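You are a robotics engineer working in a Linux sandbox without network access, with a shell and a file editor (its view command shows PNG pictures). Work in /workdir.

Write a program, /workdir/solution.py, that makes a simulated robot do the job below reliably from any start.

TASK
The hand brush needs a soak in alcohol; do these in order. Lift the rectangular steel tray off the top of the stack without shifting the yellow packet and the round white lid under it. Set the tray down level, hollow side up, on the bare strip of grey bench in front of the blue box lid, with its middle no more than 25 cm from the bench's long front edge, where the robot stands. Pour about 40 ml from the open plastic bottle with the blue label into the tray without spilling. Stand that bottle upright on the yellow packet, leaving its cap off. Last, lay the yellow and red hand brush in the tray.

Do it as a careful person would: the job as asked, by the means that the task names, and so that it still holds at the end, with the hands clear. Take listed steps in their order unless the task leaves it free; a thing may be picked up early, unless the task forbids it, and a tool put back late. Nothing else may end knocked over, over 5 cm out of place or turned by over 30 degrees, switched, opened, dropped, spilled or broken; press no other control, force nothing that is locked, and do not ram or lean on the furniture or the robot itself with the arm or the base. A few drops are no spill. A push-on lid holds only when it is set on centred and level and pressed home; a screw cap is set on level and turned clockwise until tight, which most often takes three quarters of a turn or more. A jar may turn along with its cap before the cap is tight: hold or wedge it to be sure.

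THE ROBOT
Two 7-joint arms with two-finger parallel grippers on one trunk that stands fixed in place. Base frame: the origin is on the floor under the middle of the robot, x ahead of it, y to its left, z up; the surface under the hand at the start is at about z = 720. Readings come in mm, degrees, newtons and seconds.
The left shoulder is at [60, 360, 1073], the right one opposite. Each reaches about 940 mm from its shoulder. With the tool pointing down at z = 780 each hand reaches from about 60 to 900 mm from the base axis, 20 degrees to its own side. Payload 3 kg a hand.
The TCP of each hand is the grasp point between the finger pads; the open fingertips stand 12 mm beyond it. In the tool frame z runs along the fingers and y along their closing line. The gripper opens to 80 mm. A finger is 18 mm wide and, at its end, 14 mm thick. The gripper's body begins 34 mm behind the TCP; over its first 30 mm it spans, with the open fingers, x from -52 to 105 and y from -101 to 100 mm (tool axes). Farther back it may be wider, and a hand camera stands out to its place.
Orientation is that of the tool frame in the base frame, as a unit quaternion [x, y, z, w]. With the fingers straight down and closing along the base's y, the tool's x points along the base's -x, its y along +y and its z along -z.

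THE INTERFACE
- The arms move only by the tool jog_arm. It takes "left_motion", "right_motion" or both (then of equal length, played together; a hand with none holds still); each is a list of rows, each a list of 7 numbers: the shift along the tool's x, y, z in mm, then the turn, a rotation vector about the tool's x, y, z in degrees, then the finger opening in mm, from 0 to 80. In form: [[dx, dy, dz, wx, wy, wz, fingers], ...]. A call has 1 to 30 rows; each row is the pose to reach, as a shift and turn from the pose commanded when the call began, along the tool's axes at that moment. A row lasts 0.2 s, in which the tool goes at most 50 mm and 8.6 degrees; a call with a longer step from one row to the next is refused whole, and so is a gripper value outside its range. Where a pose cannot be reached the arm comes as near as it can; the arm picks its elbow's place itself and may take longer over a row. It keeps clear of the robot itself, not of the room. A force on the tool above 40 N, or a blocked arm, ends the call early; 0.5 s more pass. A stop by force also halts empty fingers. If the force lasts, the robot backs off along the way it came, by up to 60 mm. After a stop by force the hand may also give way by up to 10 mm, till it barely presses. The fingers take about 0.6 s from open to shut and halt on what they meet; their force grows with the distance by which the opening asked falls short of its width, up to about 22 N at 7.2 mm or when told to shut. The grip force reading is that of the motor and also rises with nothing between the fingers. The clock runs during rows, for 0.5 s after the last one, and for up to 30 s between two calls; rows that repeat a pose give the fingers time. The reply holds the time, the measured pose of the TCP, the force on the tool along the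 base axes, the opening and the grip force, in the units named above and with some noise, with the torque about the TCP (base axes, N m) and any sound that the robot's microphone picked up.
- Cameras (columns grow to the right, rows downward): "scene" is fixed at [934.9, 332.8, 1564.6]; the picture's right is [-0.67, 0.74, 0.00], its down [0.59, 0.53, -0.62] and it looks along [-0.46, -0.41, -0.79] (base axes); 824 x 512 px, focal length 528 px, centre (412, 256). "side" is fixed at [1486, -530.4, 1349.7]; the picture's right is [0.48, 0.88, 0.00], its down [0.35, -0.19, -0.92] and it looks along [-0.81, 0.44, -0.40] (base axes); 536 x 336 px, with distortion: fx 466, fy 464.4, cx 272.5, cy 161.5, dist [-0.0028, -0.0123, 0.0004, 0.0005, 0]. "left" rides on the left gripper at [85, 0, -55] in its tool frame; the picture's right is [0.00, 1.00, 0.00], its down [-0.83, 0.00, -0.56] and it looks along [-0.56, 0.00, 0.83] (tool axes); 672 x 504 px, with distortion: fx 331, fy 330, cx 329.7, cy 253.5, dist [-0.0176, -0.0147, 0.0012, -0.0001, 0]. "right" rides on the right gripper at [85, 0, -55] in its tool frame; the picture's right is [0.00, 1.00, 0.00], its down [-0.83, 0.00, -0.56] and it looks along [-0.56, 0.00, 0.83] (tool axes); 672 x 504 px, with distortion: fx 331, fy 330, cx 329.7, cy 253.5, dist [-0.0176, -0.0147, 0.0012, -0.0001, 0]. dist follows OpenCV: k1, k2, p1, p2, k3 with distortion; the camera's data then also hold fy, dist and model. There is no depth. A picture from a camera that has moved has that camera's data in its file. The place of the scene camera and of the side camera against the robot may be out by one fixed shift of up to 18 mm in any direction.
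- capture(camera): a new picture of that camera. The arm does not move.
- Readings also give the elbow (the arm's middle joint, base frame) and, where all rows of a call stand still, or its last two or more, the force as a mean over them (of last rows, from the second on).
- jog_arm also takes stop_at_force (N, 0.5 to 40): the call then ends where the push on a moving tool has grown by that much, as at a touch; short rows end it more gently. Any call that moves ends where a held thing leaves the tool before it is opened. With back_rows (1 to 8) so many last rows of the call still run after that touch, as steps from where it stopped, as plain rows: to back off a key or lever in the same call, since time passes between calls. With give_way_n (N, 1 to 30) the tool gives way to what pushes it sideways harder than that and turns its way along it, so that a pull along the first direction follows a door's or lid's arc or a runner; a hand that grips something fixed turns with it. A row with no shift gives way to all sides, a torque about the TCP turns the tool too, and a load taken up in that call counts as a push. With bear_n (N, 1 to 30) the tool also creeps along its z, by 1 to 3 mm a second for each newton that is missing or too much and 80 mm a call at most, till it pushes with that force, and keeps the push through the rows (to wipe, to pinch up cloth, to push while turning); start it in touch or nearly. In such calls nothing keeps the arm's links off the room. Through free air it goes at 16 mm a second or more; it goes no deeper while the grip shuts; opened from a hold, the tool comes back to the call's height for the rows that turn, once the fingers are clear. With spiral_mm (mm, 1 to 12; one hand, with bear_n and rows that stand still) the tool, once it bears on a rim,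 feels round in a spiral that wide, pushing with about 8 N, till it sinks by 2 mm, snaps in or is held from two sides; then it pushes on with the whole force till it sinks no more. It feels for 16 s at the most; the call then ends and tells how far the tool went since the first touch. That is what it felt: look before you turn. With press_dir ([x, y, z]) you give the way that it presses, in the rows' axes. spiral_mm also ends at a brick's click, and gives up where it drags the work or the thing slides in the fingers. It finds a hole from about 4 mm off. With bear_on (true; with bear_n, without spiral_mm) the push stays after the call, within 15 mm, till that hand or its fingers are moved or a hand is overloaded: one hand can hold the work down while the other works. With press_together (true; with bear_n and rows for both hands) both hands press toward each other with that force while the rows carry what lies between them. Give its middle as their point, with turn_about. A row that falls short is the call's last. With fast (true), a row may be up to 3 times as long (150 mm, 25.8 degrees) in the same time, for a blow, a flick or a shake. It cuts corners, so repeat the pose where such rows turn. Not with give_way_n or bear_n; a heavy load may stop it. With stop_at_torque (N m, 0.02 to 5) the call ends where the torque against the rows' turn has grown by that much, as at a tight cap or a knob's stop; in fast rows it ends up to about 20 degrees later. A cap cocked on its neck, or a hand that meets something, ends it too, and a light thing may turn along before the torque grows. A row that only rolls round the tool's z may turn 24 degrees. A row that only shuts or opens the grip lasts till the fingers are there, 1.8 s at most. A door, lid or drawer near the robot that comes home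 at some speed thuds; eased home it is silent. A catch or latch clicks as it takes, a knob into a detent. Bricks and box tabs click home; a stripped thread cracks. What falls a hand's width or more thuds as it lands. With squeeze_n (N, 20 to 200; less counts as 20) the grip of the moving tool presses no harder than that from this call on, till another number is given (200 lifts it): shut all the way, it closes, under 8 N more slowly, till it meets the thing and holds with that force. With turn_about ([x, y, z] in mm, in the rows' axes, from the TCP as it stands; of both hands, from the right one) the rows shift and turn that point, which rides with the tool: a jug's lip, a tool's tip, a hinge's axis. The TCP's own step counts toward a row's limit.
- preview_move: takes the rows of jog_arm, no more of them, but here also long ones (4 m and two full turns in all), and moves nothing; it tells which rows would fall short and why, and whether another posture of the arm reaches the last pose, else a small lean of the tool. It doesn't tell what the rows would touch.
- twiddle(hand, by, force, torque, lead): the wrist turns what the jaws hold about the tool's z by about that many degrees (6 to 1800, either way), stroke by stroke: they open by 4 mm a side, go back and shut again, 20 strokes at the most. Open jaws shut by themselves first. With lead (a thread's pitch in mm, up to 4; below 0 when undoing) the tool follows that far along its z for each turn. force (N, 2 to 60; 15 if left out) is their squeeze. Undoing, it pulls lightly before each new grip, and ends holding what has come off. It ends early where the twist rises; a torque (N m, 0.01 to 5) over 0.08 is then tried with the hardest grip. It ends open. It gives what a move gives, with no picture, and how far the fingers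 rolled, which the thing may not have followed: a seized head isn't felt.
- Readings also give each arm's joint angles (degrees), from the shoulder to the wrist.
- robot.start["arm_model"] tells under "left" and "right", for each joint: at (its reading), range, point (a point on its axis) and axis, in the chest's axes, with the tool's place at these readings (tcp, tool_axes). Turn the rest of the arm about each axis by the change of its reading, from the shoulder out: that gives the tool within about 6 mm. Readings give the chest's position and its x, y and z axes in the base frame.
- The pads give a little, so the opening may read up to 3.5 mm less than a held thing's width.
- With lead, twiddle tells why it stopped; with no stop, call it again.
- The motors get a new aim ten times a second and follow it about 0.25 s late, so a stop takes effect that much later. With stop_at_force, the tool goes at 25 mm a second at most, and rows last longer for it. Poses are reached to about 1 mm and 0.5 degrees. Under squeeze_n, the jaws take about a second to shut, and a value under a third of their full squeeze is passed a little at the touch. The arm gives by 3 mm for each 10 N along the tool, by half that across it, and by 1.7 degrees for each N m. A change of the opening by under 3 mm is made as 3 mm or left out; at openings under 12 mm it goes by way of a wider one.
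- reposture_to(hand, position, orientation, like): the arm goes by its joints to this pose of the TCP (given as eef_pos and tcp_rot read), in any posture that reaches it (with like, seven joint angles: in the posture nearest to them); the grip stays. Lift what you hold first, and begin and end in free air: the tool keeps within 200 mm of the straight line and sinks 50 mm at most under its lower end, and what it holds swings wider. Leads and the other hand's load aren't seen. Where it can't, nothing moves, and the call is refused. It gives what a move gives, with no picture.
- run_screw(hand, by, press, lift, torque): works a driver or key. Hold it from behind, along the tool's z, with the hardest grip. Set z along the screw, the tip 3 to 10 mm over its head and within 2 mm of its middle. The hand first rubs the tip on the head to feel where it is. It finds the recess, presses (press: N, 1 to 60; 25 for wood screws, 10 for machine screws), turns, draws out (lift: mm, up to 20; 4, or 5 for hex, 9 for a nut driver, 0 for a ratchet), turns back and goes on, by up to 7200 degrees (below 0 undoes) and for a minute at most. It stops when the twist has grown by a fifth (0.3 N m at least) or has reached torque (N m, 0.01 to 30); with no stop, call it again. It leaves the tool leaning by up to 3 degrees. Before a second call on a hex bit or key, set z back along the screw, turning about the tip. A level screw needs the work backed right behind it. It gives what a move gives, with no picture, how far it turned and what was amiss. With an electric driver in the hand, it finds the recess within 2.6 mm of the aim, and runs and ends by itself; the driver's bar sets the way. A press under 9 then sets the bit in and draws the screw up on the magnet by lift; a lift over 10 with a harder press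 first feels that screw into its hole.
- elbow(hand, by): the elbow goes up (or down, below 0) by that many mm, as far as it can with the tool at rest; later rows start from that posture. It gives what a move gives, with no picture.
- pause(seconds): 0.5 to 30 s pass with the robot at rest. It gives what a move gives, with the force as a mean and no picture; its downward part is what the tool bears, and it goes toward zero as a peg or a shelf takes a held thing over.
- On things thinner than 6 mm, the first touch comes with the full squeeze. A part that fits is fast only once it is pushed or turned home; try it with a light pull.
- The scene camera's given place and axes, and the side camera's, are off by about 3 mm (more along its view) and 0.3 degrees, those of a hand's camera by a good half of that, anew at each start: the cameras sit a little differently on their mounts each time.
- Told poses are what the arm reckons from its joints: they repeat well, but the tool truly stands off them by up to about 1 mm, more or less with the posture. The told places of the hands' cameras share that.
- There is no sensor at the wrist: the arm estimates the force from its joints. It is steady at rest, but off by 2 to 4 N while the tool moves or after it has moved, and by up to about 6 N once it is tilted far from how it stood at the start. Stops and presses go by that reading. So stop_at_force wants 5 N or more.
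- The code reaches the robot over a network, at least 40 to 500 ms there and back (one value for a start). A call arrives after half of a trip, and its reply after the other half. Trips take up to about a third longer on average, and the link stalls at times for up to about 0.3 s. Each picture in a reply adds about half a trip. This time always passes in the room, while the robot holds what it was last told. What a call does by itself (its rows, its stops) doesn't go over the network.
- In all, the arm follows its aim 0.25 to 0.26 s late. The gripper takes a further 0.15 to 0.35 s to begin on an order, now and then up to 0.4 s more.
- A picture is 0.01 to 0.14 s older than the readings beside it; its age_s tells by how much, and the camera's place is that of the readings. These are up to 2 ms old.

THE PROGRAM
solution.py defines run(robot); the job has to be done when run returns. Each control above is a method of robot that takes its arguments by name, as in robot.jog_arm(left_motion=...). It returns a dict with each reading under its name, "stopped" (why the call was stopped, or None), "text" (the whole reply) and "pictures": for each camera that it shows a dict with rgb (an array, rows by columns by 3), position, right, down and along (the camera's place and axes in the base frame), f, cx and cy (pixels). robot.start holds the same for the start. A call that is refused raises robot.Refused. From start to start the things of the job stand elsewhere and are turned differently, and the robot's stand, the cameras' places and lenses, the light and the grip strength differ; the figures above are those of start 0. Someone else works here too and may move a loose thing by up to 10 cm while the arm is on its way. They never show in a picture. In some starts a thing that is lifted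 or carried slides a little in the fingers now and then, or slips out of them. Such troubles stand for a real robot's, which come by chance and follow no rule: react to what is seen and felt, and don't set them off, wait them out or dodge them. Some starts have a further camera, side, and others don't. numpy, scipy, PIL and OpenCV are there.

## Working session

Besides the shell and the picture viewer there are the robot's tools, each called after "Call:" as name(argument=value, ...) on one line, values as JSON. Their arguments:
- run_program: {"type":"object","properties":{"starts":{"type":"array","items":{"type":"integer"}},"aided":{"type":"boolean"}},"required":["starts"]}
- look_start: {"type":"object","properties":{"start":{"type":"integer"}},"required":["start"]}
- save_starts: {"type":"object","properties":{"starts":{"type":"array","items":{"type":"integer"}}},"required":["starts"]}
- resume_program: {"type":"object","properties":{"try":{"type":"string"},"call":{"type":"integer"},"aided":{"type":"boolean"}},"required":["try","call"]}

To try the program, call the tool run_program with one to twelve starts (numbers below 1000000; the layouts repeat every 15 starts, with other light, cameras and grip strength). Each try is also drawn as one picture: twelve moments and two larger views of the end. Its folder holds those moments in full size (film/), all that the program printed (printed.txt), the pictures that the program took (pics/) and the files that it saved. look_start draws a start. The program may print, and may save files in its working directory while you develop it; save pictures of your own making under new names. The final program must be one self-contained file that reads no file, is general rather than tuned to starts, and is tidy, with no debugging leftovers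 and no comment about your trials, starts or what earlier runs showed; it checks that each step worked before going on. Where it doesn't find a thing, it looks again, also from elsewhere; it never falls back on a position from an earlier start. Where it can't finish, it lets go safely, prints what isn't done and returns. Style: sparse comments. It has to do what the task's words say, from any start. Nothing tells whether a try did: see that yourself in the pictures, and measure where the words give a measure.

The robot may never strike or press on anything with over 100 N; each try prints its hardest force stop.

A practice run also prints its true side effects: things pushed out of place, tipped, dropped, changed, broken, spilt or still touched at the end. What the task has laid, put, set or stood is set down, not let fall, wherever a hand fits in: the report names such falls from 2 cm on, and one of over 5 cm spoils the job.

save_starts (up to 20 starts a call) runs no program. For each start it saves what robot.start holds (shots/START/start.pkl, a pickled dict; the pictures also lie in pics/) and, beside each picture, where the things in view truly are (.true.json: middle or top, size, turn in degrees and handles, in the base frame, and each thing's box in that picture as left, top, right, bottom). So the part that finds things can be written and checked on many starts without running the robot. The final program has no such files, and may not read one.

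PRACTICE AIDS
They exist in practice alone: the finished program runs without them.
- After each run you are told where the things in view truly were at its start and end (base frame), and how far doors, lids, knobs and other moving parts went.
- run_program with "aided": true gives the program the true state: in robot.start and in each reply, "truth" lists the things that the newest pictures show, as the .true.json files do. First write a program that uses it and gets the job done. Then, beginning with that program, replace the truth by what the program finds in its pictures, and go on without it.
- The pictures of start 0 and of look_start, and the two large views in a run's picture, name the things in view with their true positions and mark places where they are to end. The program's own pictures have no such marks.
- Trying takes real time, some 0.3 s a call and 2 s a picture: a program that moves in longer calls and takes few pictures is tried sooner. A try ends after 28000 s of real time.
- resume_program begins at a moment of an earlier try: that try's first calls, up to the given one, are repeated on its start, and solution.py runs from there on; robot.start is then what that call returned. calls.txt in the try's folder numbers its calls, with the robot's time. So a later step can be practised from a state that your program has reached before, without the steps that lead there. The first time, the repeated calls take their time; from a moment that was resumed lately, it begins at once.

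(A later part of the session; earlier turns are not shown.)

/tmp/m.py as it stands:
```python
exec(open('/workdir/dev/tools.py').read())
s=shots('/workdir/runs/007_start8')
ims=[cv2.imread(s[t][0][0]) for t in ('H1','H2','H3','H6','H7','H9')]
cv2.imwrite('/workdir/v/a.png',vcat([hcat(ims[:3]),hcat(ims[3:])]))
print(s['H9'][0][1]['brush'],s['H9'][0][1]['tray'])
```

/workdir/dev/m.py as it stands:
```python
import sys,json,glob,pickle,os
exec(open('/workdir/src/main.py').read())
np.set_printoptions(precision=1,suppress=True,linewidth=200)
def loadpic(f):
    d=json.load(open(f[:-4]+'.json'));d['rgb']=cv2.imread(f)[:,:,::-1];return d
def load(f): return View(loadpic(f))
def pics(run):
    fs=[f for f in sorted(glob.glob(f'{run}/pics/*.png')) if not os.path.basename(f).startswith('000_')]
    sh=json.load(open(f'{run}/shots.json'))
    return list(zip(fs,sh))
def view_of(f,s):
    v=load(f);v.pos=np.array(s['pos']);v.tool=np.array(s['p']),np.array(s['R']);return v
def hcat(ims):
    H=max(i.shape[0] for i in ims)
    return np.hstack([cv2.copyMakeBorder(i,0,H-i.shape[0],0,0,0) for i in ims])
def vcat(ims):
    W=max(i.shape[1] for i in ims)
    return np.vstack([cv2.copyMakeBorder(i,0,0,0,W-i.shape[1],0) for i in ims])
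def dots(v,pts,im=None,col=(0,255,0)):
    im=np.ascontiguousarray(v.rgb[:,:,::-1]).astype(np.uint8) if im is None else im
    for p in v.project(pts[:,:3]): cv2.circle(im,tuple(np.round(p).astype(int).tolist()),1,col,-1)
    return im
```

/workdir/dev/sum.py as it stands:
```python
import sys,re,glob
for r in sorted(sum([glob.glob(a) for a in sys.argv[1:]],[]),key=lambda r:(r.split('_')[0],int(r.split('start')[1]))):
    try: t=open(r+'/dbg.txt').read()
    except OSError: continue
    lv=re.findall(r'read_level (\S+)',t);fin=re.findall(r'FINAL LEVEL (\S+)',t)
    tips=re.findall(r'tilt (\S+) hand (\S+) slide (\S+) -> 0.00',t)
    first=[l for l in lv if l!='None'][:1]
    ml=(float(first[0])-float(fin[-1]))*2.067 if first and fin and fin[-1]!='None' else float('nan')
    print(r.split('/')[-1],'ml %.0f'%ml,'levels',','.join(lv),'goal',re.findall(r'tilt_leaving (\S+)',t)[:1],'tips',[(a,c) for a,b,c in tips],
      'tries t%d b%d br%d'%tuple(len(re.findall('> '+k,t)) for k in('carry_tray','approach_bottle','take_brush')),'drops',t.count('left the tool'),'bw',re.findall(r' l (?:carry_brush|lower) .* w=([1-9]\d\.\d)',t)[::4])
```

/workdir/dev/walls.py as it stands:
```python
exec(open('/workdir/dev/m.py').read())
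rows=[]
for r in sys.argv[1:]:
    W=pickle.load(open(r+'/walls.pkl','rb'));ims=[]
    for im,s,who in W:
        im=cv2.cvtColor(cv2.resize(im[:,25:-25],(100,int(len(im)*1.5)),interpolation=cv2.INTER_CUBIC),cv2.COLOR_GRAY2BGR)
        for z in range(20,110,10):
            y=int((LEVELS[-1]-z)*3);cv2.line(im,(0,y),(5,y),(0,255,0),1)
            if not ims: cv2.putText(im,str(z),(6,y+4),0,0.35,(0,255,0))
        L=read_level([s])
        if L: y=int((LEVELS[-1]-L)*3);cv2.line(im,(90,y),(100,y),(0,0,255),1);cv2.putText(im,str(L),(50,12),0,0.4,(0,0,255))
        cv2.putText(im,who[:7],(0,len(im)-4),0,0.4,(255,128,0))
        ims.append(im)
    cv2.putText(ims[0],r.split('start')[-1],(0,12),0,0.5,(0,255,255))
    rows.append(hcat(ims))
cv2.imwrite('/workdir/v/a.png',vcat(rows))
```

Call:
run_program(starts=[20,21,22,24,26,27,29])

```text
start 20: the program ran to its end; ended at 224 s after 137 calls; force stops 0; side effects: none; picture: runs/013_start20/film.png
truly, at the start (base frame, mm): steel dish for used swabs middle [380.0, 0.0, 771.0], turned -90.0 degrees; bench front top [378.0, 170.0, 720.0], turned -90.0 degrees; alcohol refill bottle middle [402.0, -351.0, 795.0], turned 105.0 degrees; yellow taped packet middle [380.0, 0.0, 747.0], turned -90.0 degrees; yellow hand brush middle [820.0, 62.0, 732.0], turned -73.0 degrees; blue screw cap middle [500.0, -250.0, 728.0], turned -90.0 degrees; cream brush cup middle [610.0, -570.0, 768.0], turned -90.0 degrees; black right sandal middle [716.0, 259.0, 760.0], turned 136.0 degrees; white wipe middle [775.0, -91.0, 750.0], its own corners [[769.0, -13.0, 747.0], [708.0, -155.0, 721.0], [822.0, -179.0, 720.0], [794.0, -19.0, 744.0]], 58% lying open; pale blue toothbrush middle [715.0, 91.0, 727.0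], turned 95.0 degrees; sponge middle [750.0, -610.0, 736.0]
truly, at the end (base frame, mm): steel dish for used swabs middle [405.0, 213.0, 729.0], turned -90.0 degrees; bench front top [378.0, 170.0, 720.0], turned -90.0 degrees; alcohol refill bottle middle [379.0, -4.0, 837.0], turned 126.0 degrees; yellow taped packet middle [380.0, 0.0, 747.0], turned -90.0 degrees; yellow hand brush middle [404.0, 235.0, 738.0], turned -91.0 degrees; blue screw cap middle [500.0, -250.0, 728.0], turned -90.0 degrees; cream brush cup middle [610.0, -570.0, 768.0], turned -90.0 degrees; black right sandal middle [716.0, 259.0, 760.0], turned 136.0 degrees
truly, parts that move: steel pump dish slides from 0 (shut) to 6 (open) mm: -0 at the start, -0 to -0 on the way, -0 at the end
Poured about 40 ml.
All steps are done.

start 21: the program ran to its end; ended at 156 s after 115 calls; force stops 0; side effects: none; picture: runs/013_start21/film.png
truly, at the start (base frame, mm): steel dish for used swabs middle [380.0, 0.0, 771.0], turned -90.0 degrees; bench front top [378.0, 170.0, 720.0], turned -90.0 degrees; alcohol refill bottle middle [362.0, -130.0, 795.0], turned 14.0 degrees; yellow taped packet middle [380.0, 0.0, 747.0], turned -90.0 degrees; yellow hand brush middle [820.0, 62.0, 732.0], turned -73.0 degrees; blue screw cap middle [500.0, -250.0, 728.0], turned -90.0 degrees; white pail lid middle [380.0, 0.0, 726.0], turned -90.0 degrees; white wipe middle [775.0, -91.0, 750.0], its own corners [[769.0, -13.0, 747.0], [708.0, -155.0, 721.0], [822.0, -179.0, 720.0], [794.0, -19.0, 744.0]], 58% lying open; black right sandal middle [716.0, 259.0, 760.0], turned 136.0 degrees
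truly, at the end (base frame, mm): steel dish for used swabs middle [399.0, 214.0, 729.0], turned -89.0 degrees; bench front top [378.0, 170.0, 720.0], turned -90.0 degrees; alcohol refill bottle middle [381.0, -3.0, 837.0], turned 29.0 degrees; yellow taped packet middle [380.0, 0.0, 747.0], turned -90.0 degrees; yellow hand brush middle [399.0, 236.0, 738.0], turned -90.0 degrees; blue screw cap middle [500.0, -250.0, 728.0], turned -90.0 degrees; cream brush cup middle [610.0, -570.0, 768.0], turned -90.0 degrees; black right sandal middle [716.0, 259.0, 760.0], turned 136.0 degrees
truly, parts that move: steel pump dish slides from 0 (shut) to 6 (open) mm: -0 at the start, -0 to -0 on the way, -0 at the end
Poured about 40 ml.
All steps are done.

start 22: the program ran to its end; ended at 179 s after 130 calls; force stops 0; side effects: none; picture: runs/013_start22/film.png
truly, at the start (base frame, mm): steel dish for used swabs middle [380.0, 0.0, 771.0], turned -90.0 degrees; bench front top [378.0, 170.0, 720.0], turned -90.0 degrees; alcohol refill bottle middle [504.0, -39.0, 795.0], turned -101.0 degrees; yellow taped packet middle [380.0, 0.0, 747.0], turned -90.0 degrees; yellow hand brush middle [820.0, 62.0, 732.0], turned -73.0 degrees; blue screw cap middle [500.0, -250.0, 728.0], turned -90.0 degrees; white wipe middle [775.0, -91.0, 750.0], its own corners [[769.0, -13.0, 747.0], [708.0, -155.0, 721.0], [822.0, -179.0, 720.0], [794.0, -19.0, 744.0]], 58% lying open; yellow tape roll middle [780.0, -48.0, 735.0], turned -50.0 degrees
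truly, at the end (base frame, mm): steel dish for used swabs middle [407.0, 214.0, 729.0], turned -90.0 degrees; bench front top [378.0, 170.0, 720.0], turned -90.0 degrees; alcohol refill bottle middle [381.0, -4.0, 837.0], turned -57.0 degrees; yellow taped packet middle [380.0, 0.0, 747.0], turned -90.0 degrees; yellow hand brush middle [407.0, 243.0, 738.0], turned -90.0 degrees; blue screw cap middle [500.0, -250.0, 728.0], turned -90.0 degrees; cream brush cup middle [610.0, -570.0, 768.0], turned -90.0 degrees; black right sandal middle [716.0, 259.0, 760.0], turned 136.0 degrees
truly, parts that move: steel pump dish slides from 0 (shut) to 6 (open) mm: -0 at the start, -0 to -0 on the way, -0 at the end
Poured about 38 ml.
All steps are done.

start 24: the program ran to its end; ended at 228 s after 142 calls; force stops 0; side effects: none; picture: runs/013_start24/film.png
truly, at the start (base frame, mm): steel dish for used swabs middle [430.0, 50.0, 771.0], turned -90.0 degrees; bench front top [428.0, 220.0, 720.0], turned -90.0 degrees; alcohol refill bottle middle [387.0, -306.0, 795.0], turned 5.0 degrees; yellow taped packet middle [430.0, 50.0, 747.0], turned -90.0 degrees; yellow hand brush middle [870.0, 112.0, 732.0], turned -73.0 degrees; blue screw cap middle [550.0, -200.0, 728.0], turned -90.0 degrees; white pail lid middle [430.0, 50.0, 726.0], turned -90.0 degrees; black right sandal middle [766.0, 309.0, 760.0], turned 136.0 degrees; pale blue toothbrush middle [765.0, 141.0, 727.0], turned 95.0 degrees
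truly, at the end (base frame, mm): steel dish for used swabs middle [455.0, 264.0, 729.0], turned -90.0 degrees; bench front top [428.0, 220.0, 720.0], turned -90.0 degrees; alcohol refill bottle middle [430.0, 47.0, 837.0], turned 16.0 degrees; yellow taped packet middle [430.0, 50.0, 747.0], turned -90.0 degrees; yellow hand brush middle [456.0, 288.0, 738.0], turned -91.0 degrees; blue screw cap middle [550.0, -200.0, 728.0], turned -90.0 degrees; cream brush cup middle [660.0, -520.0, 768.0], turned -90.0 degrees; black right sandal middle [766.0, 309.0, 760.0], turned 136.0 degrees
truly, parts that move: steel pump dish slides from 0 (shut) to 6 (open) mm: -0 at the start, -0 to -0 on the way, -0 at the end
Poured about 50 ml.
All steps are done.

start 26: the program ran to its end; ended at 203 s after 152 calls; force stops 0; side effects: none; picture: runs/013_start26/film.png
truly, at the start (base frame, mm): steel dish for used swabs middle [380.0, 0.0, 771.0], turned -90.0 degrees; bench front top [378.0, 170.0, 720.0], turned -90.0 degrees; alcohol refill bottle middle [287.0, -350.0, 795.0], turned 156.0 degrees; yellow taped packet middle [380.0, 0.0, 747.0], turned -90.0 degrees; yellow hand brush middle [820.0, 62.0, 732.0], turned -73.0 degrees; blue screw cap middle [500.0, -250.0, 728.0], turned -90.0 degrees; black right sandal middle [716.0, 259.0, 760.0], turned 136.0 degrees; pale blue toothbrush middle [715.0, 91.0, 727.0], turned 95.0 degrees; steel pump dish middle [930.0, 242.0, 815.0], slid to -0.0 (shut 0.0, open 6.0); steel pump collar middle [930.0, 242.0, 768.0], turned -81.0 degrees; white wipe middle [775.0, -91.0, 750.0], its own corners [[769.0, -13.0, 747.0], [708.0, -155.0, 721.0], [822.0, -179.0, 720.0], [794.0, -19.0, 744.0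]], 58% lying open
truly, at the end (base frame, mm): steel dish for used swabs middle [403.0, 215.0, 729.0], turned -90.0 degrees; bench front top [378.0, 170.0, 720.0], turned -90.0 degrees; alcohol refill bottle middle [379.0, -2.0, 837.0], turned 161.0 degrees; yellow taped packet middle [380.0, 0.0, 747.0], turned -90.0 degrees; yellow hand brush middle [402.0, 237.0, 738.0], turned -90.0 degrees; blue screw cap middle [500.0, -250.0, 728.0], turned -90.0 degrees; cream brush cup middle [610.0, -570.0, 768.0], turned -90.0 degrees; black right sandal middle [716.0, 259.0, 760.0], turned 136.0 degrees
truly, parts that move: steel pump dish slides from 0 (shut) to 6 (open) mm: -0 at the start, -0 to -0 on the way, -0 at the end
Poured about 42 ml.
All steps are done.

start 27: the program ran to its end; ended at 200 s after 141 calls; force stops 0; side effects: none; picture: runs/013_start27/film.png
truly, at the start (base frame, mm): steel dish for used swabs middle [380.0, -50.0, 771.0], turned -90.0 degrees; bench front top [378.0, 120.0, 720.0], turned -90.0 degrees; alcohol refill bottle middle [348.0, -279.0, 795.0], turned 98.0 degrees; yellow taped packet middle [380.0, -50.0, 747.0], turned -90.0 degrees; yellow hand brush middle [820.0, 12.0, 732.0], turned -73.0 degrees; blue screw cap middle [500.0, -300.0, 728.0], turned -90.0 degrees; cream brush cup middle [610.0, -620.0, 768.0], turned -90.0 degrees; black right sandal middle [716.0, 210.0, 760.0], turned 136.0 degrees; white wipe middle [775.0, -141.0, 750.0], its own corners [[770.0, -63.0, 747.0], [708.0, -205.0, 721.0], [822.0, -229.0, 720.0], [794.0, -69.0, 744.0]], 58% lying open; white pail lid middle [380.0, -50.0, 726.0], turned -90.0 degrees; pale blue toothbrush middle [715.0, 41.0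, 727.0], turned 95.0 degrees; yellow tape roll middle [780.0, -98.0, 735.0], turned -50.0 degrees; sponge middle [750.0, -660.0, 736.0]
truly, at the end (base frame, mm): steel dish for used swabs middle [403.0, 163.0, 729.0], turned -90.0 degrees; bench front top [378.0, 120.0, 720.0], turned -90.0 degrees; alcohol refill bottle middle [379.0, -53.0, 837.0], turned 110.0 degrees; yellow taped packet middle [380.0, -50.0, 747.0], turned -90.0 degrees; yellow hand brush middle [403.0, 186.0, 738.0], turned -91.0 degrees; blue screw cap middle [500.0, -300.0, 728.0], turned -90.0 degrees; cream brush cup middle [610.0, -620.0, 768.0], turned -90.0 degrees; white pail lid middle [380.0, -50.0, 726.0], turned -90.0 degrees
truly, parts that move: steel pump dish slides from 0 (shut) to 6 (open) mm: -0 at the start, -0 to -0 on the way, -0 at the end
Poured about 55 ml.
All steps are done.

start 29: the program ran to its end; ended at 152 s after 114 calls; force stops 0; side effects: none; picture: runs/013_start29/film.png
truly, at the start (base frame, mm): steel dish for used swabs middle [380.0, 50.0, 771.0], turned -90.0 degrees; bench front top [378.0, 220.0, 720.0], turned -90.0 degrees; alcohol refill bottle middle [456.0, -298.0, 795.0], turned 76.0 degrees; yellow taped packet middle [380.0, 50.0, 747.0], turned -90.0 degrees; yellow hand brush middle [820.0, 112.0, 732.0], turned -73.0 degrees; blue screw cap middle [500.0, -200.0, 728.0], turned -90.0 degrees; black right sandal middle [716.0, 309.0, 760.0], turned 136.0 degrees; white wipe middle [775.0, -41.0, 750.0], its own corners [[770.0, 37.0, 747.0], [708.0, -105.0, 721.0], [822.0, -129.0, 720.0], [794.0, 31.0, 744.0]], 58% lying open; pale blue toothbrush middle [715.0, 141.0, 727.0], turned 95.0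 degrees; white pail lid middle [380.0, 50.0, 726.0], turned -90.0 degrees; yellow tape roll middle [780.0, 2.0, 735.0], turned -50.0 degrees; cream brush cup middle [610.0, -520.0, 768.0], turned -90.0 degrees
truly, at the end (base frame, mm): steel dish for used swabs middle [404.0, 263.0, 729.0], turned -90.0 degrees; bench front top [378.0, 220.0, 720.0], turned -90.0 degrees; alcohol refill bottle middle [379.0, 48.0, 837.0], turned 109.0 degrees; yellow taped packet middle [380.0, 50.0, 747.0], turned -90.0 degrees; yellow hand brush middle [402.0, 287.0, 738.0], turned -90.0 degrees; blue screw cap middle [500.0, -200.0, 728.0], turned -90.0 degrees; cream brush cup middle [610.0, -520.0, 768.0], turned -90.0 degrees; black right sandal middle [716.0, 309.0, 760.0], turned 136.0 degrees
truly, parts that move: steel pump dish slides from 0 (shut) to 6 (open) mm: -0 at the start, -0 to -0 on the way, -0 at the end
Poured about 37 ml.
All steps are done.
```

```bash
cd /workdir && python3 dev/sum.py 'runs/012*' 'runs/013*'; python3 dev/walls.py runs/012_start23 runs/013_start2[0-2]
```

```text
012_start23 ml 39 levels 77.00,58.50,58.00 goal ['83.51'] tips [('83.78', '0.22')] tries t1 b1 br1 drops 0 bw ['29.1', '28.8']
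013_start20 ml 43 levels 65.50,51.00,None,44.50 goal ['86.01'] tips [('85.94', '-2.89'), ('86.51', '-2.78')] tries t1 b1 br1 drops 0 bw ['29.3', '29.3']
013_start21 ml 41 levels 69.25,49.75,49.50 goal ['85.19'] tips [('85.28', '0.17')] tries t1 b1 br1 drops 0 bw ['29.3', '29.1']
013_start22 ml 40 levels 61.25,43.00,42.00 goal ['86.95'] tips [('86.99', '0.30')] tries t1 b1 br2 drops 1 bw ['29.2', '29.6']
013_start24 ml 47 levels 63.75,47.75,39.50,41.00 goal ['86.39'] tips [('86.59', '0.05'), ('87.04', '0.06')] tries t1 b1 br1 drops 0 bw ['29.2', '28.8']
013_start26 ml 40 levels 70.00,49.50,50.50 goal ['85.02'] tips [('85.55', '-0.18')] tries t2 b1 br3 drops 3 bw ['18.5', '29.5']
013_start27 ml 51 levels 63.75,51.75,37.25,39.00 goal ['86.39'] tips [('86.57', '0.23'), ('87.78', '0.26')] tries t1 b1 br1 drops 0 bw ['29.6', '29.6']
013_start29 ml 38 levels 64.25,46.25,46.00 goal ['86.28'] tips [('86.36', '0.05')] tries t1 b1 br1 drops 0 bw ['29.2', '29.2']
```

```bash
cd /workdir && wc -l src/main.py && sed -n 1,420p src/main.py
```

```text
1027 src/main.py
"""Takes the tray off the stack, pours alcohol into it, stands the bottle on the packet and lays the brush in."""
import math

import cv2
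import numpy as np
from scipy.ndimage import gaussian_filter1d, median_filter
from scipy.spatial.transform import Rotation as Rot

UP = np.array([0, 0, 1.0])
BENCH = 720.0
PACKET_TOP = BENCH + 42
RIM_HEIGHT = 17
BRUSH_TOP = 22
DOSE_ML = 40

# The bottle's outer radius over its height.
PROFILE = np.array([[0, 24], [3, 26.9], [105, 26.9], [122, 22], [132.3, 14], [150, 14]])
WALL = 1.25
ML_PER_MM = math.pi * (26.9 - WALL) ** 2 / 1000
LEVELS = np.arange(12, 110, 0.25)
LABEL_TOP = 88.8


class Failed(Exception):
    pass


class Dropped(Failed):
    pass


# ---------------------------------------------------------------- geometry

def unit(v):
    return np.asarray(v, float) / np.linalg.norm(v)


def flat(degrees):
    return np.array([math.cos(math.radians(degrees)), math.sin(math.radians(degrees)), 0])


def bearing(v):
    return np.degrees(np.arctan2(v[..., 1], v[..., 0]))


def at_height(p, z):
    return np.array([p[0], p[1], z], float)


def apart(a, b):
    return math.hypot(a[0] - b[0], a[1] - b[1])


def wrapped(degrees, period=360):
    return (degrees + period / 2) % period - period / 2


def rot(axis, degrees):
    return Rot.from_rotvec(unit(axis) * degrees, degrees=True).as_matrix()


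def tilt_of(R):
    return math.degrees(math.acos(min(1, R[2, 2])))


def grid(*axes):
    return np.stack(np.meshgrid(*axes), -1).reshape(-1, len(axes))


def downward(heading, swing=0):
    """Fingers down and swung toward the heading; the camera looks that way."""
    return rot(UP, heading) @ rot([0, 1, 0], -swing) @ np.diag([-1, 1, -1])


def sideways(heading, dip):
    """Fingers toward the heading, with the camera on top."""
    return downward(heading + 180, dip - 90)


def looking(eye, target):
    d = unit(np.subtract(target, eye))
    R = sideways(bearing(d), -math.degrees(math.asin(d[2])) - 34)
    return eye - R @ [85, 0, -55], R


def hand_gap(p, R, opening, points):
    """Least distance from the points to the fingers and the gripper's body."""
    d = (points - p) @ R
    half = opening / 2 + 16
    boxes = ([-10, -half, -34], [10, half, 12]), ([-52, -101, -250], [105, 101, -34])
    return min(np.linalg.norm(np.maximum(np.maximum(lo - d, d - hi), 0), axis=1).min() for lo, hi in boxes)


# ---------------------------------------------------------------- pictures

def sample(image, uv):
    count = uv.size // 2
    rows = np.zeros((-(-count // 1024) * 1024, 2), np.float32)
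    rows[:count] = uv.reshape(-1, 2)
    values = cv2.remap(image, rows.reshape(-1, 1024, 2), None, cv2.INTER_CUBIC)
    return values.reshape(len(rows), -1)[:count].reshape(uv.shape[:-1] + image.shape[2:])


class View:
    def __init__(self, picture):
        self.rgb = np.asarray(picture['rgb'], np.float32)
        self.axes = np.array([picture['right'], picture['down'], picture['along']], float)
        self.pos = np.array(picture['position'], float)
        self.focal = np.array([picture['f'], picture.get('fy', picture['f'])], float)
        self.centre = np.array([picture['cx'], picture['cy']], float)
        self.dist = picture.get('dist', [0] * 5)
        self.grey = self.rgb.mean(2)
        smooth = cv2.GaussianBlur(np.log(self.grey + 25), (0, 0), 0.8)
        slopes = np.dstack([cv2.Sobel(smooth, cv2.CV_32F, 1, 0), cv2.Sobel(smooth, cv2.CV_32F, 0, 1)])
        # In units of the picture's grain.
        self.slopes = slopes / max(np.percentile(np.linalg.norm(slopes, axis=2), 35), 0.005)

    def project(self, points):
        q = (points - self.pos) @ self.axes.T
        x, y = (np.clip(q[..., i] / np.maximum(q[..., 2], 1e-3), -1.6, 1.6) for i in (0, 1))
        k1, k2, p1, p2, k3 = self.dist
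        r2 = x * x + y * y
        gain = 1 + r2 * (k1 + r2 * (k2 + r2 * k3))
        u = x * gain + 2 * p1 * x * y + p2 * (r2 + 2 * x * x)
        v = y * gain + 2 * p2 * x * y + p1 * (r2 + 2 * y * y)
        return np.stack([u, v], -1) * self.focal + self.centre

    def coloured(self, names):
        rgb = cv2.GaussianBlur(self.rgb, (0, 0), 0.8) + 8
        neutral = np.median(rgb[np.ptp(rgb, axis=2) < 0.3 * rgb.max(2)], 0)
        r, g, b = np.moveaxis(rgb / neutral, 2, 0)
        masks = dict(red=(r > 1.75 * g) & (r > 1.4 * b) & (g < 1.35 * b) & (r > 0.4),
                     yellow=(g > 1.35 * b) & (r > 1.7 * b) & (r > g) & (r > 0.3),
                     blue=(b > 1.6 * r) & (b > 1.15 * g) & (b > 0.3))
        return np.any([masks[name] for name in names], 0).astype(np.float32)

    def patches(self, names, centre, reach, step):
        """The largest patches of these colours, as points on the level of the centre."""
        span = np.arange(-reach, reach, step)
        spots = centre + grid(span, span, [0])
        mask = sample(self.coloured(names), self.project(spots)).reshape(len(span), -1) > 0.5
        _, labels, stats, _ = cv2.connectedComponentsWithStats(mask.astype(np.uint8))
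        largest = 1 + np.argsort(-stats[1:, 4])[:10]
        return [spots[labels.ravel() == k] for k in largest if stats[k, 4] * step ** 2 > 200]


# ---------------------------------------------------------------- outlines
# Rows of point, tangent and the brighter side (1 right, -1 left, 0 either).

def line(a, b, count, bright=0):
    return np.c_[np.linspace(a, b, count), np.tile([*unit(np.subtract(b, a)), bright], (count, 1))]


def arc(radius, z, degrees, bright=0):
    c, s = np.cos(np.radians(degrees)), np.sin(np.radians(degrees))
    return np.c_[radius * c, radius * s, np.full_like(c, z), -s, c, np.zeros_like(c), np.full_like(c, bright)]


def placed(outline, p, R=np.eye(3)):
    return np.c_[outline[:, :3] @ R.T + p, outline[:, 3:6] @ R.T, outline[:, 6]]


def rim_outline(length, width, corner):
    a, b = length / 2 - corner, width / 2 - corner
    quarters = [np.vstack([line([x + corner, -y, 0], [x + corner, y, 0], int(y / 3), 1),
                           placed(arc(corner, 0, [22.5, 45, 67.5], 1), [x, y, 0])]) for x, y in ((a, b), (b, a)) * 2]
    return np.vstack([placed(quarter, 0, rot(UP, 90 * k)) for k, quarter in enumerate(quarters)])


RIM = rim_outline(126.4, 86.5, 12.5)
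OPEN_PADS = np.vstack([line(np.multiply(a, [1, s, 1]), np.multiply(b, [1, s, 1]), 7, -s) for s in (1, -1) for a, b in (
    ((9, 43, 9.6), (9, 47, 9.6)), ((9, 49, 7), (9, 49, -4)),
    ((7, 47.35, -6), (-7, 47.35, -6)), ((-9, 46, -4.9), (-9, 42, -4.9)))])


def bottle_outline(eye, lowest=8):
    """Mouth and silhouette of an upright bottle at the origin, as seen from the eye."""
    ring = np.arange(-66, 294, 12.0)
    parts = [arc(12.65, 150, ring, 1), arc(13.95, 150, ring[:12], -1), arc(13.95, 150, ring[12:])]
    z, r = PROFILE.T
    slope = np.diff(r) / np.diff(z)
    for i in range(1, len(slope)):
        below, above = np.degrees(np.arccos(np.clip(
            (r[i] + slope[i - 1:i + 1] * (eye[2] - z[i])) / math.hypot(eye[0], eye[1]), -1, 1)))
        for side in (1, -1):
            parts.append(arc(r[i], z[i], side * np.arange(below + 3, above, 6.0)))
            if 0 < above < 180:
                ends = [r[k] * flat(side * above) + z[k] * UP for k in (i, i + 1)]
                parts.append(line(*ends, int(z[i + 1] - z[i]) // 3 + 2)[1:-1])
    outline = np.vstack(parts)
    return placed(outline[outline[:, 2] > lowest], 0, rot(UP, bearing(eye)))


def standing_bottle(foot, view, guess):
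    return placed(bottle_outline(view.pos - guess), foot)


def tray_pose(x):
    return x[:3], Rot.from_euler('ZYX', x[3:], degrees=True).as_matrix()


# ---------------------------------------------------------------- fitting

def normals(view, outline):
    uv = view.project(outline[:, :3])
    t = view.project(outline[:, :3] + 0.1 * outline[:, 3:6]) - uv
    t /= np.linalg.norm(t, axis=1, keepdims=True) + 1e-9
    return uv, np.c_[-t[:, 1], t[:, 0]]


def edge_table(view, outline, reach, faint):
    """For each point and each quarter pixel across the outline: how clear an edge peaks there, from 0 to 1."""
    uv, n = normals(view, outline)
    g = sample(view.slopes, uv[:, None] + np.arange(-4 * reach, 4 * reach + 1)[:, None] / 4 * n[:, None])
    across = g[..., 0] * n[:, :1] + g[..., 1] * n[:, 1:]
    along = np.abs(g[..., 0] * n[:, 1:] - g[..., 1] * n[:, :1])
    across = np.where(outline[:, 6:] == 0, np.abs(across), across * outline[:, 6:])
    peak = across >= cv2.dilate(across, np.ones((1, 9), np.uint8))
    return peak * np.maximum(across - 1.5 * along, 0) / (np.abs(across) + faint)


def support(view, outline, faint=4):
    return float(edge_table(view, outline, 2, faint)[:, 4:-4].max(1).mean())


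def snap(views, model, x, spread, rounds=4, faint=4):
    """Fits x so that the outline model(x, view, guess) lies on edges; gives x and its support."""
    rng = np.random.default_rng(0)
    x = np.array(x, float)
    for k in range(rounds):
        sigma = np.array(spread) * 0.4 ** k
        outlines = [model(x, view, x) for view in views]
        blocks = []
        for view, outline in zip(views, outlines):
            uv, n = normals(view, outline)
            nudged = [view.project(model(x + d / 20, view, x)[:, :3]) for d in np.diag(sigma)]
            blocks.append(20 * ((nudged - uv) * n).sum(2).T)
        J = np.vstack(blocks)
        reach = int(np.clip(3 * np.percentile(np.linalg.norm(J, axis=1), 90), 5, 120))
        table = np.vstack([edge_table(view, outline, reach, faint) for view, outline in zip(views, outlines)])
        table[:, [0, -1]] = 0
        mean, cov = np.zeros(len(x)), np.eye(len(x))
        for i in range(10):
            blur = 4 * max(0.6, 0.15 * np.sqrt(np.median((J @ cov * J).sum(1))))
            smooth = np.minimum(cv2.GaussianBlur(table, (0, 1), blur) * blur * 2.5, 1)
            tries = np.vstack([mean, rng.multivariate_normal(mean, cov, 400 if i else 3000)])
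            columns = np.clip((tries @ J.T + reach) * 4 + 0.5, 0, 8 * reach).astype(int)
            best = tries[np.argsort(-smooth[np.arange(len(J)), columns].sum(1))[:25]]
            cov = 0.75 * np.cov(best.T, bias=True) + 0.2 * cov
            mean = best[0] if i < 6 else best.mean(0)
        x = x + mean * sigma
    return x, np.mean([support(view, model(x, view, x), faint) for view in views])


def scan(view, outline, spots, turns, slack):
    """Edge evidence for the outline at each spot and turn, blurred by slack millimetres."""
    g = (view.slopes @ [1, 1j]) ** 2
    g /= np.abs(g) + 25
    blur = slack * view.focal[0] / np.linalg.norm(spots.mean(0) - view.pos)
    field = cv2.GaussianBlur(np.dstack([g.real, g.imag]).astype(np.float32), (0, 0), blur)

    def seen(points, part):
        xy = np.exp(1j * np.radians(turns[part, None])) * (points[:, :2] @ [1, 1j])
        return view.project(spots[part, None] + np.dstack([xy.real, xy.imag, np.broadcast_to(points[:, 2], xy.shape)]))

    scores = []
    for part in np.array_split(np.arange(len(spots)), len(spots) // 5000 + 1):
        uv = seen(outline[:, :3], part)
        direction = np.angle((seen(outline[:, :3] + outline[:, 3:6], part) - uv) @ [1, 1j])
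        scores.append(-(sample(field, uv) @ [1, 1j] * np.exp(-2j * direction)).real.mean(1))
    return np.concatenate(scores)


def peaks(poses, score, count, distance):
    for _ in range(count):
        best = poses[score.argmax()]
        yield best
        score = np.where(np.linalg.norm(poses - best, axis=1) > distance, score, -np.inf)


# ---------------------------------------------------------------- finding things

def find_tray(views, near, reach, heights, least=0.38):
    """Middle and axes of the tray's rim."""
    span = np.arange(-reach, reach, 5.0)
    poses = grid(near[0] + span, near[1] + span, heights, np.arange(-180, 0, 10.0))
    score = sum(scan(view, RIM[::4], poses[:, :3], poses[:, 3], 2.2) for view in views)
    fits = [snap(views, lambda x, view, guess: placed(RIM, *tray_pose(x)), [*pose, 0, 0],
                 [3, 3, 3, 3, lean, lean], faint=10)
            for pose in peaks(poses, score, 6, 15) for lean in ((0.5, 6) if len(heights) > 1 else (0.5,))]
    x, fit = max(fits, key=lambda f: f[1])
    return tray_pose(x) if fit > least else None


def find_bottle(views, near, reach):
    spots = grid(*(c + np.arange(-r, r, 3.0) for c, r in zip(near, reach)), [near[2]])
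    score = sum(scan(view, bottle_outline(np.array([350, 0, view.pos[2] - near[2]]))[::3],
                     spots, bearing(view.pos - spots), 1.4) for view in views)
    fits = [snap(views, standing_bottle, spot, [3, 3, 0.5], rounds=3)[0] for spot in peaks(spots, score, 8, 12)]
    best_two = [np.sort([support(view, standing_bottle(foot, view, foot)) for view in views])[-2:] for foot in fits]
    k = np.mean(best_two, 1).argmax()
    return fits[k] if best_two[k].mean() > 0.24 and best_two[k][0] > 0.17 else None


def find_packet(view, near):
    for points in view.patches(['yellow'], at_height(near, PACKET_TOP - 15), 190, 1.5):
        middle, size, _ = cv2.minAreaRect(points[:, :2].astype(np.float32))
        if 70 < min(size) < 135 and 105 < max(size) < 160:
            return at_height(middle, PACKET_TOP)
    return None


def find_brush(view, near, reach):
    """Middle of the red grip, on the level of near, and the direction of the head."""
    step = max(1.0, reach / 250)
    warm = view.patches(['red', 'yellow'], near, reach, step)
    for red in view.patches(['red'], near, reach, step):
        grip = red.mean(0)
        around, body = np.vstack(warm) - grip, red
        for _ in range(3):
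            head = np.linalg.svd(body - body.mean(0), full_matrices=False)[2][0]
            strip = around[(np.abs(around @ np.cross(UP, head)) < 22) & (np.abs(around @ head) < 110)]
            head *= 1 if (strip @ head).sum() > 0 else -1
            body = strip[strip @ head > -60]
        if 450 < len(red) * step ** 2 < 2800 and np.ptp(body @ head) > 110 and len(body) > 1.6 * len(red):
            return grip, head
    return None


def find_front_edge(views, stack):
    """The point of the bench's front edge beside the stack, and the direction across the bench."""
    edge = line([0, -300, 0], [0, 300, 0], 60)
    poses = grid(stack[0] - np.arange(85, 330, 2.0), [stack[1]], [BENCH], np.arange(-20, 20, 0.5))
    score = np.mean([scan(view, edge, poses[:, :3], poses[:, 3], 2.0) for view in views], 0)
    nearest = poses[score > 0.85 * score.max(), 0].max()
    best = np.argmax(score * (poses[:, 0] > nearest - 12))
    return (poses[best, :3], flat(poses[best, 3])) if score[best] > 0.25 else None


# ---------------------------------------------------------------- the liquid

def level_signs(view, foot, axis=UP):
    """For each of LEVELS on the bottle's far wall: how clearly it gets darker below, and how much it glints."""
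    turns = np.arange(-85, 86.0)
    wall = arc(26.9 - WALL, 0, bearing(foot - view.pos) + turns)[:, :3]
    uv = view.project(foot + wall + LEVELS[:, None, None] * axis / axis[2])
    t = np.gradient(uv, axis=1)
    n = np.dstack([-t[..., 1], t[..., 0]]) / (np.linalg.norm(t, axis=2, keepdims=True) + 1e-9)
    n *= np.sign((n * np.gradient(uv, axis=0)).sum(2, keepdims=True))
    darker = np.clip((sample(view.slopes, uv) * n).sum(2), -2, 3)
    rows, columns = np.mgrid[:len(LEVELS), :len(turns)].astype(np.float32)
    step = np.max([cv2.remap(darker, columns, rows + np.float32(slant * turns / 55), cv2.INTER_LINEAR)[:, 30:-30].mean(1)
                   for slant in range(-6, 7, 2)], 0)
    step = (step - median_filter(step, 49)) * np.where(np.abs(LEVELS - LABEL_TOP) < 2.5, 0.4, 1)

    grey = cv2.GaussianBlur(view.grey, (0, 0), 0.6)
    ground = sample(cv2.morphologyEx(grey, cv2.MORPH_OPEN, np.ones((5, 5), np.uint8)), uv)
    bright = sample(grey, uv) - ground
    unprinted = cv2.erode(ground, np.ones((21, 9), np.uint8)) > 0.75 * np.median(ground)
    glint = gaussian_filter1d((np.clip((bright - 3 * np.median(bright) - 5) / 12, 0, 1) * unprinted).mean(1), 4)
    return np.array([step, np.tanh(np.roll(glint - median_filter(glint, 81), 3) / 0.05)])


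def read_level(signs, lowest=26, highest=105):
    """The liquid's level, or None where no height stands out."""
    step, glint = np.mean(signs, 0)
    score = (step + 2 * glint) * ((LEVELS > lowest) & (LEVELS < highest))
    close = np.abs(LEVELS - LEVELS[score.argmax()])
    if score.max() < max(1.0, 1.3 * score[close > 5].max()):
        return None
    return LEVELS[np.argmax((gaussian_filter1d(step, 1.5) + 0.5 * glint) * (close <= 2))]


def tilt_leaving(level):
    """The tilt at which the bottle drains down to this level."""
    z = np.arange(1.5, 150, 0.25)
    r = np.interp(z, *PROFILE.T) - WALL
    tilts = np.arange(100, 60, -0.5)
    depth = np.clip(((150 - z) / np.tan(np.radians(tilts[:, None])) - r[-1]) / r, -1, 1)
    ml = (r * r * (np.arcsin(depth) + depth * np.sqrt(1 - depth ** 2) + np.pi / 2)).sum(1) * 0.25e-3
    # The flow dies away while the liquid still stands a little above the lip.
    return np.interp(level - 4.3, z[0] + ml / ML_PER_MM, tilts)


# ---------------------------------------------------------------- the arms

class Chain:
    def __init__(self, start, hand):
        model = start['arm_model'][hand]
        chest, origin = np.array(start['chest axes']).T, np.array(start['chest position'])
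        self.at = np.array(model['at'])
        self.low, self.high = np.array(model['range']).T
        self.points = np.array(model['point']) @ chest.T + origin
        self.axes = np.array([unit(chest @ axis) for axis in model['axis']])
        self.tcp = chest @ model['tcp'] + origin
        self.R = Rot.from_matrix(chest @ np.array(model['tool_axes']).T).as_matrix()

    def forward(self, q):
        R, shift, points, axes = np.eye(3), np.zeros(3), [], []
        turns = Rot.from_rotvec(self.axes * (q - self.at)[:, None], degrees=True).as_matrix()
        for point, axis, turn in zip(self.points, self.axes, turns):
            points.append(R @ point + shift)
            axes.append(R @ axis)
            shift = shift + R @ (point - turn @ point)
            R = R @ turn
        return R @ self.tcp + shift, R @ self.R, np.array(points), np.array(axes)

    def solve(self, p, R, rest):
        """Joint angles near rest for this pose, and whether they reach it."""
        q = np.array(rest, float)
        middle, half = (self.low + self.high) / 2, (self.high - self.low) / 2
        for k in range(60):
            tcp, frame, points, axes = self.forward(q)
            error = np.r_[(p - tcp) / 300, Rot.from_matrix(R @ frame.T).as_rotvec()]
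            J = np.vstack([np.cross(axes, tcp - points).T / 300, axes.T])
            inverse = J.T @ np.linalg.inv(J @ J.T + 1e-3 * np.eye(6))
            dq = inverse @ error
            if k < 50:
                dq += (np.eye(7) - inverse @ J) @ (0.2 * np.radians(rest - q) - 0.3 * ((q - middle) / half) ** 9)
            q = np.clip(q + np.degrees(dq) * 0.3 / max(0.3, np.abs(dq).max()), self.low, self.high)
```

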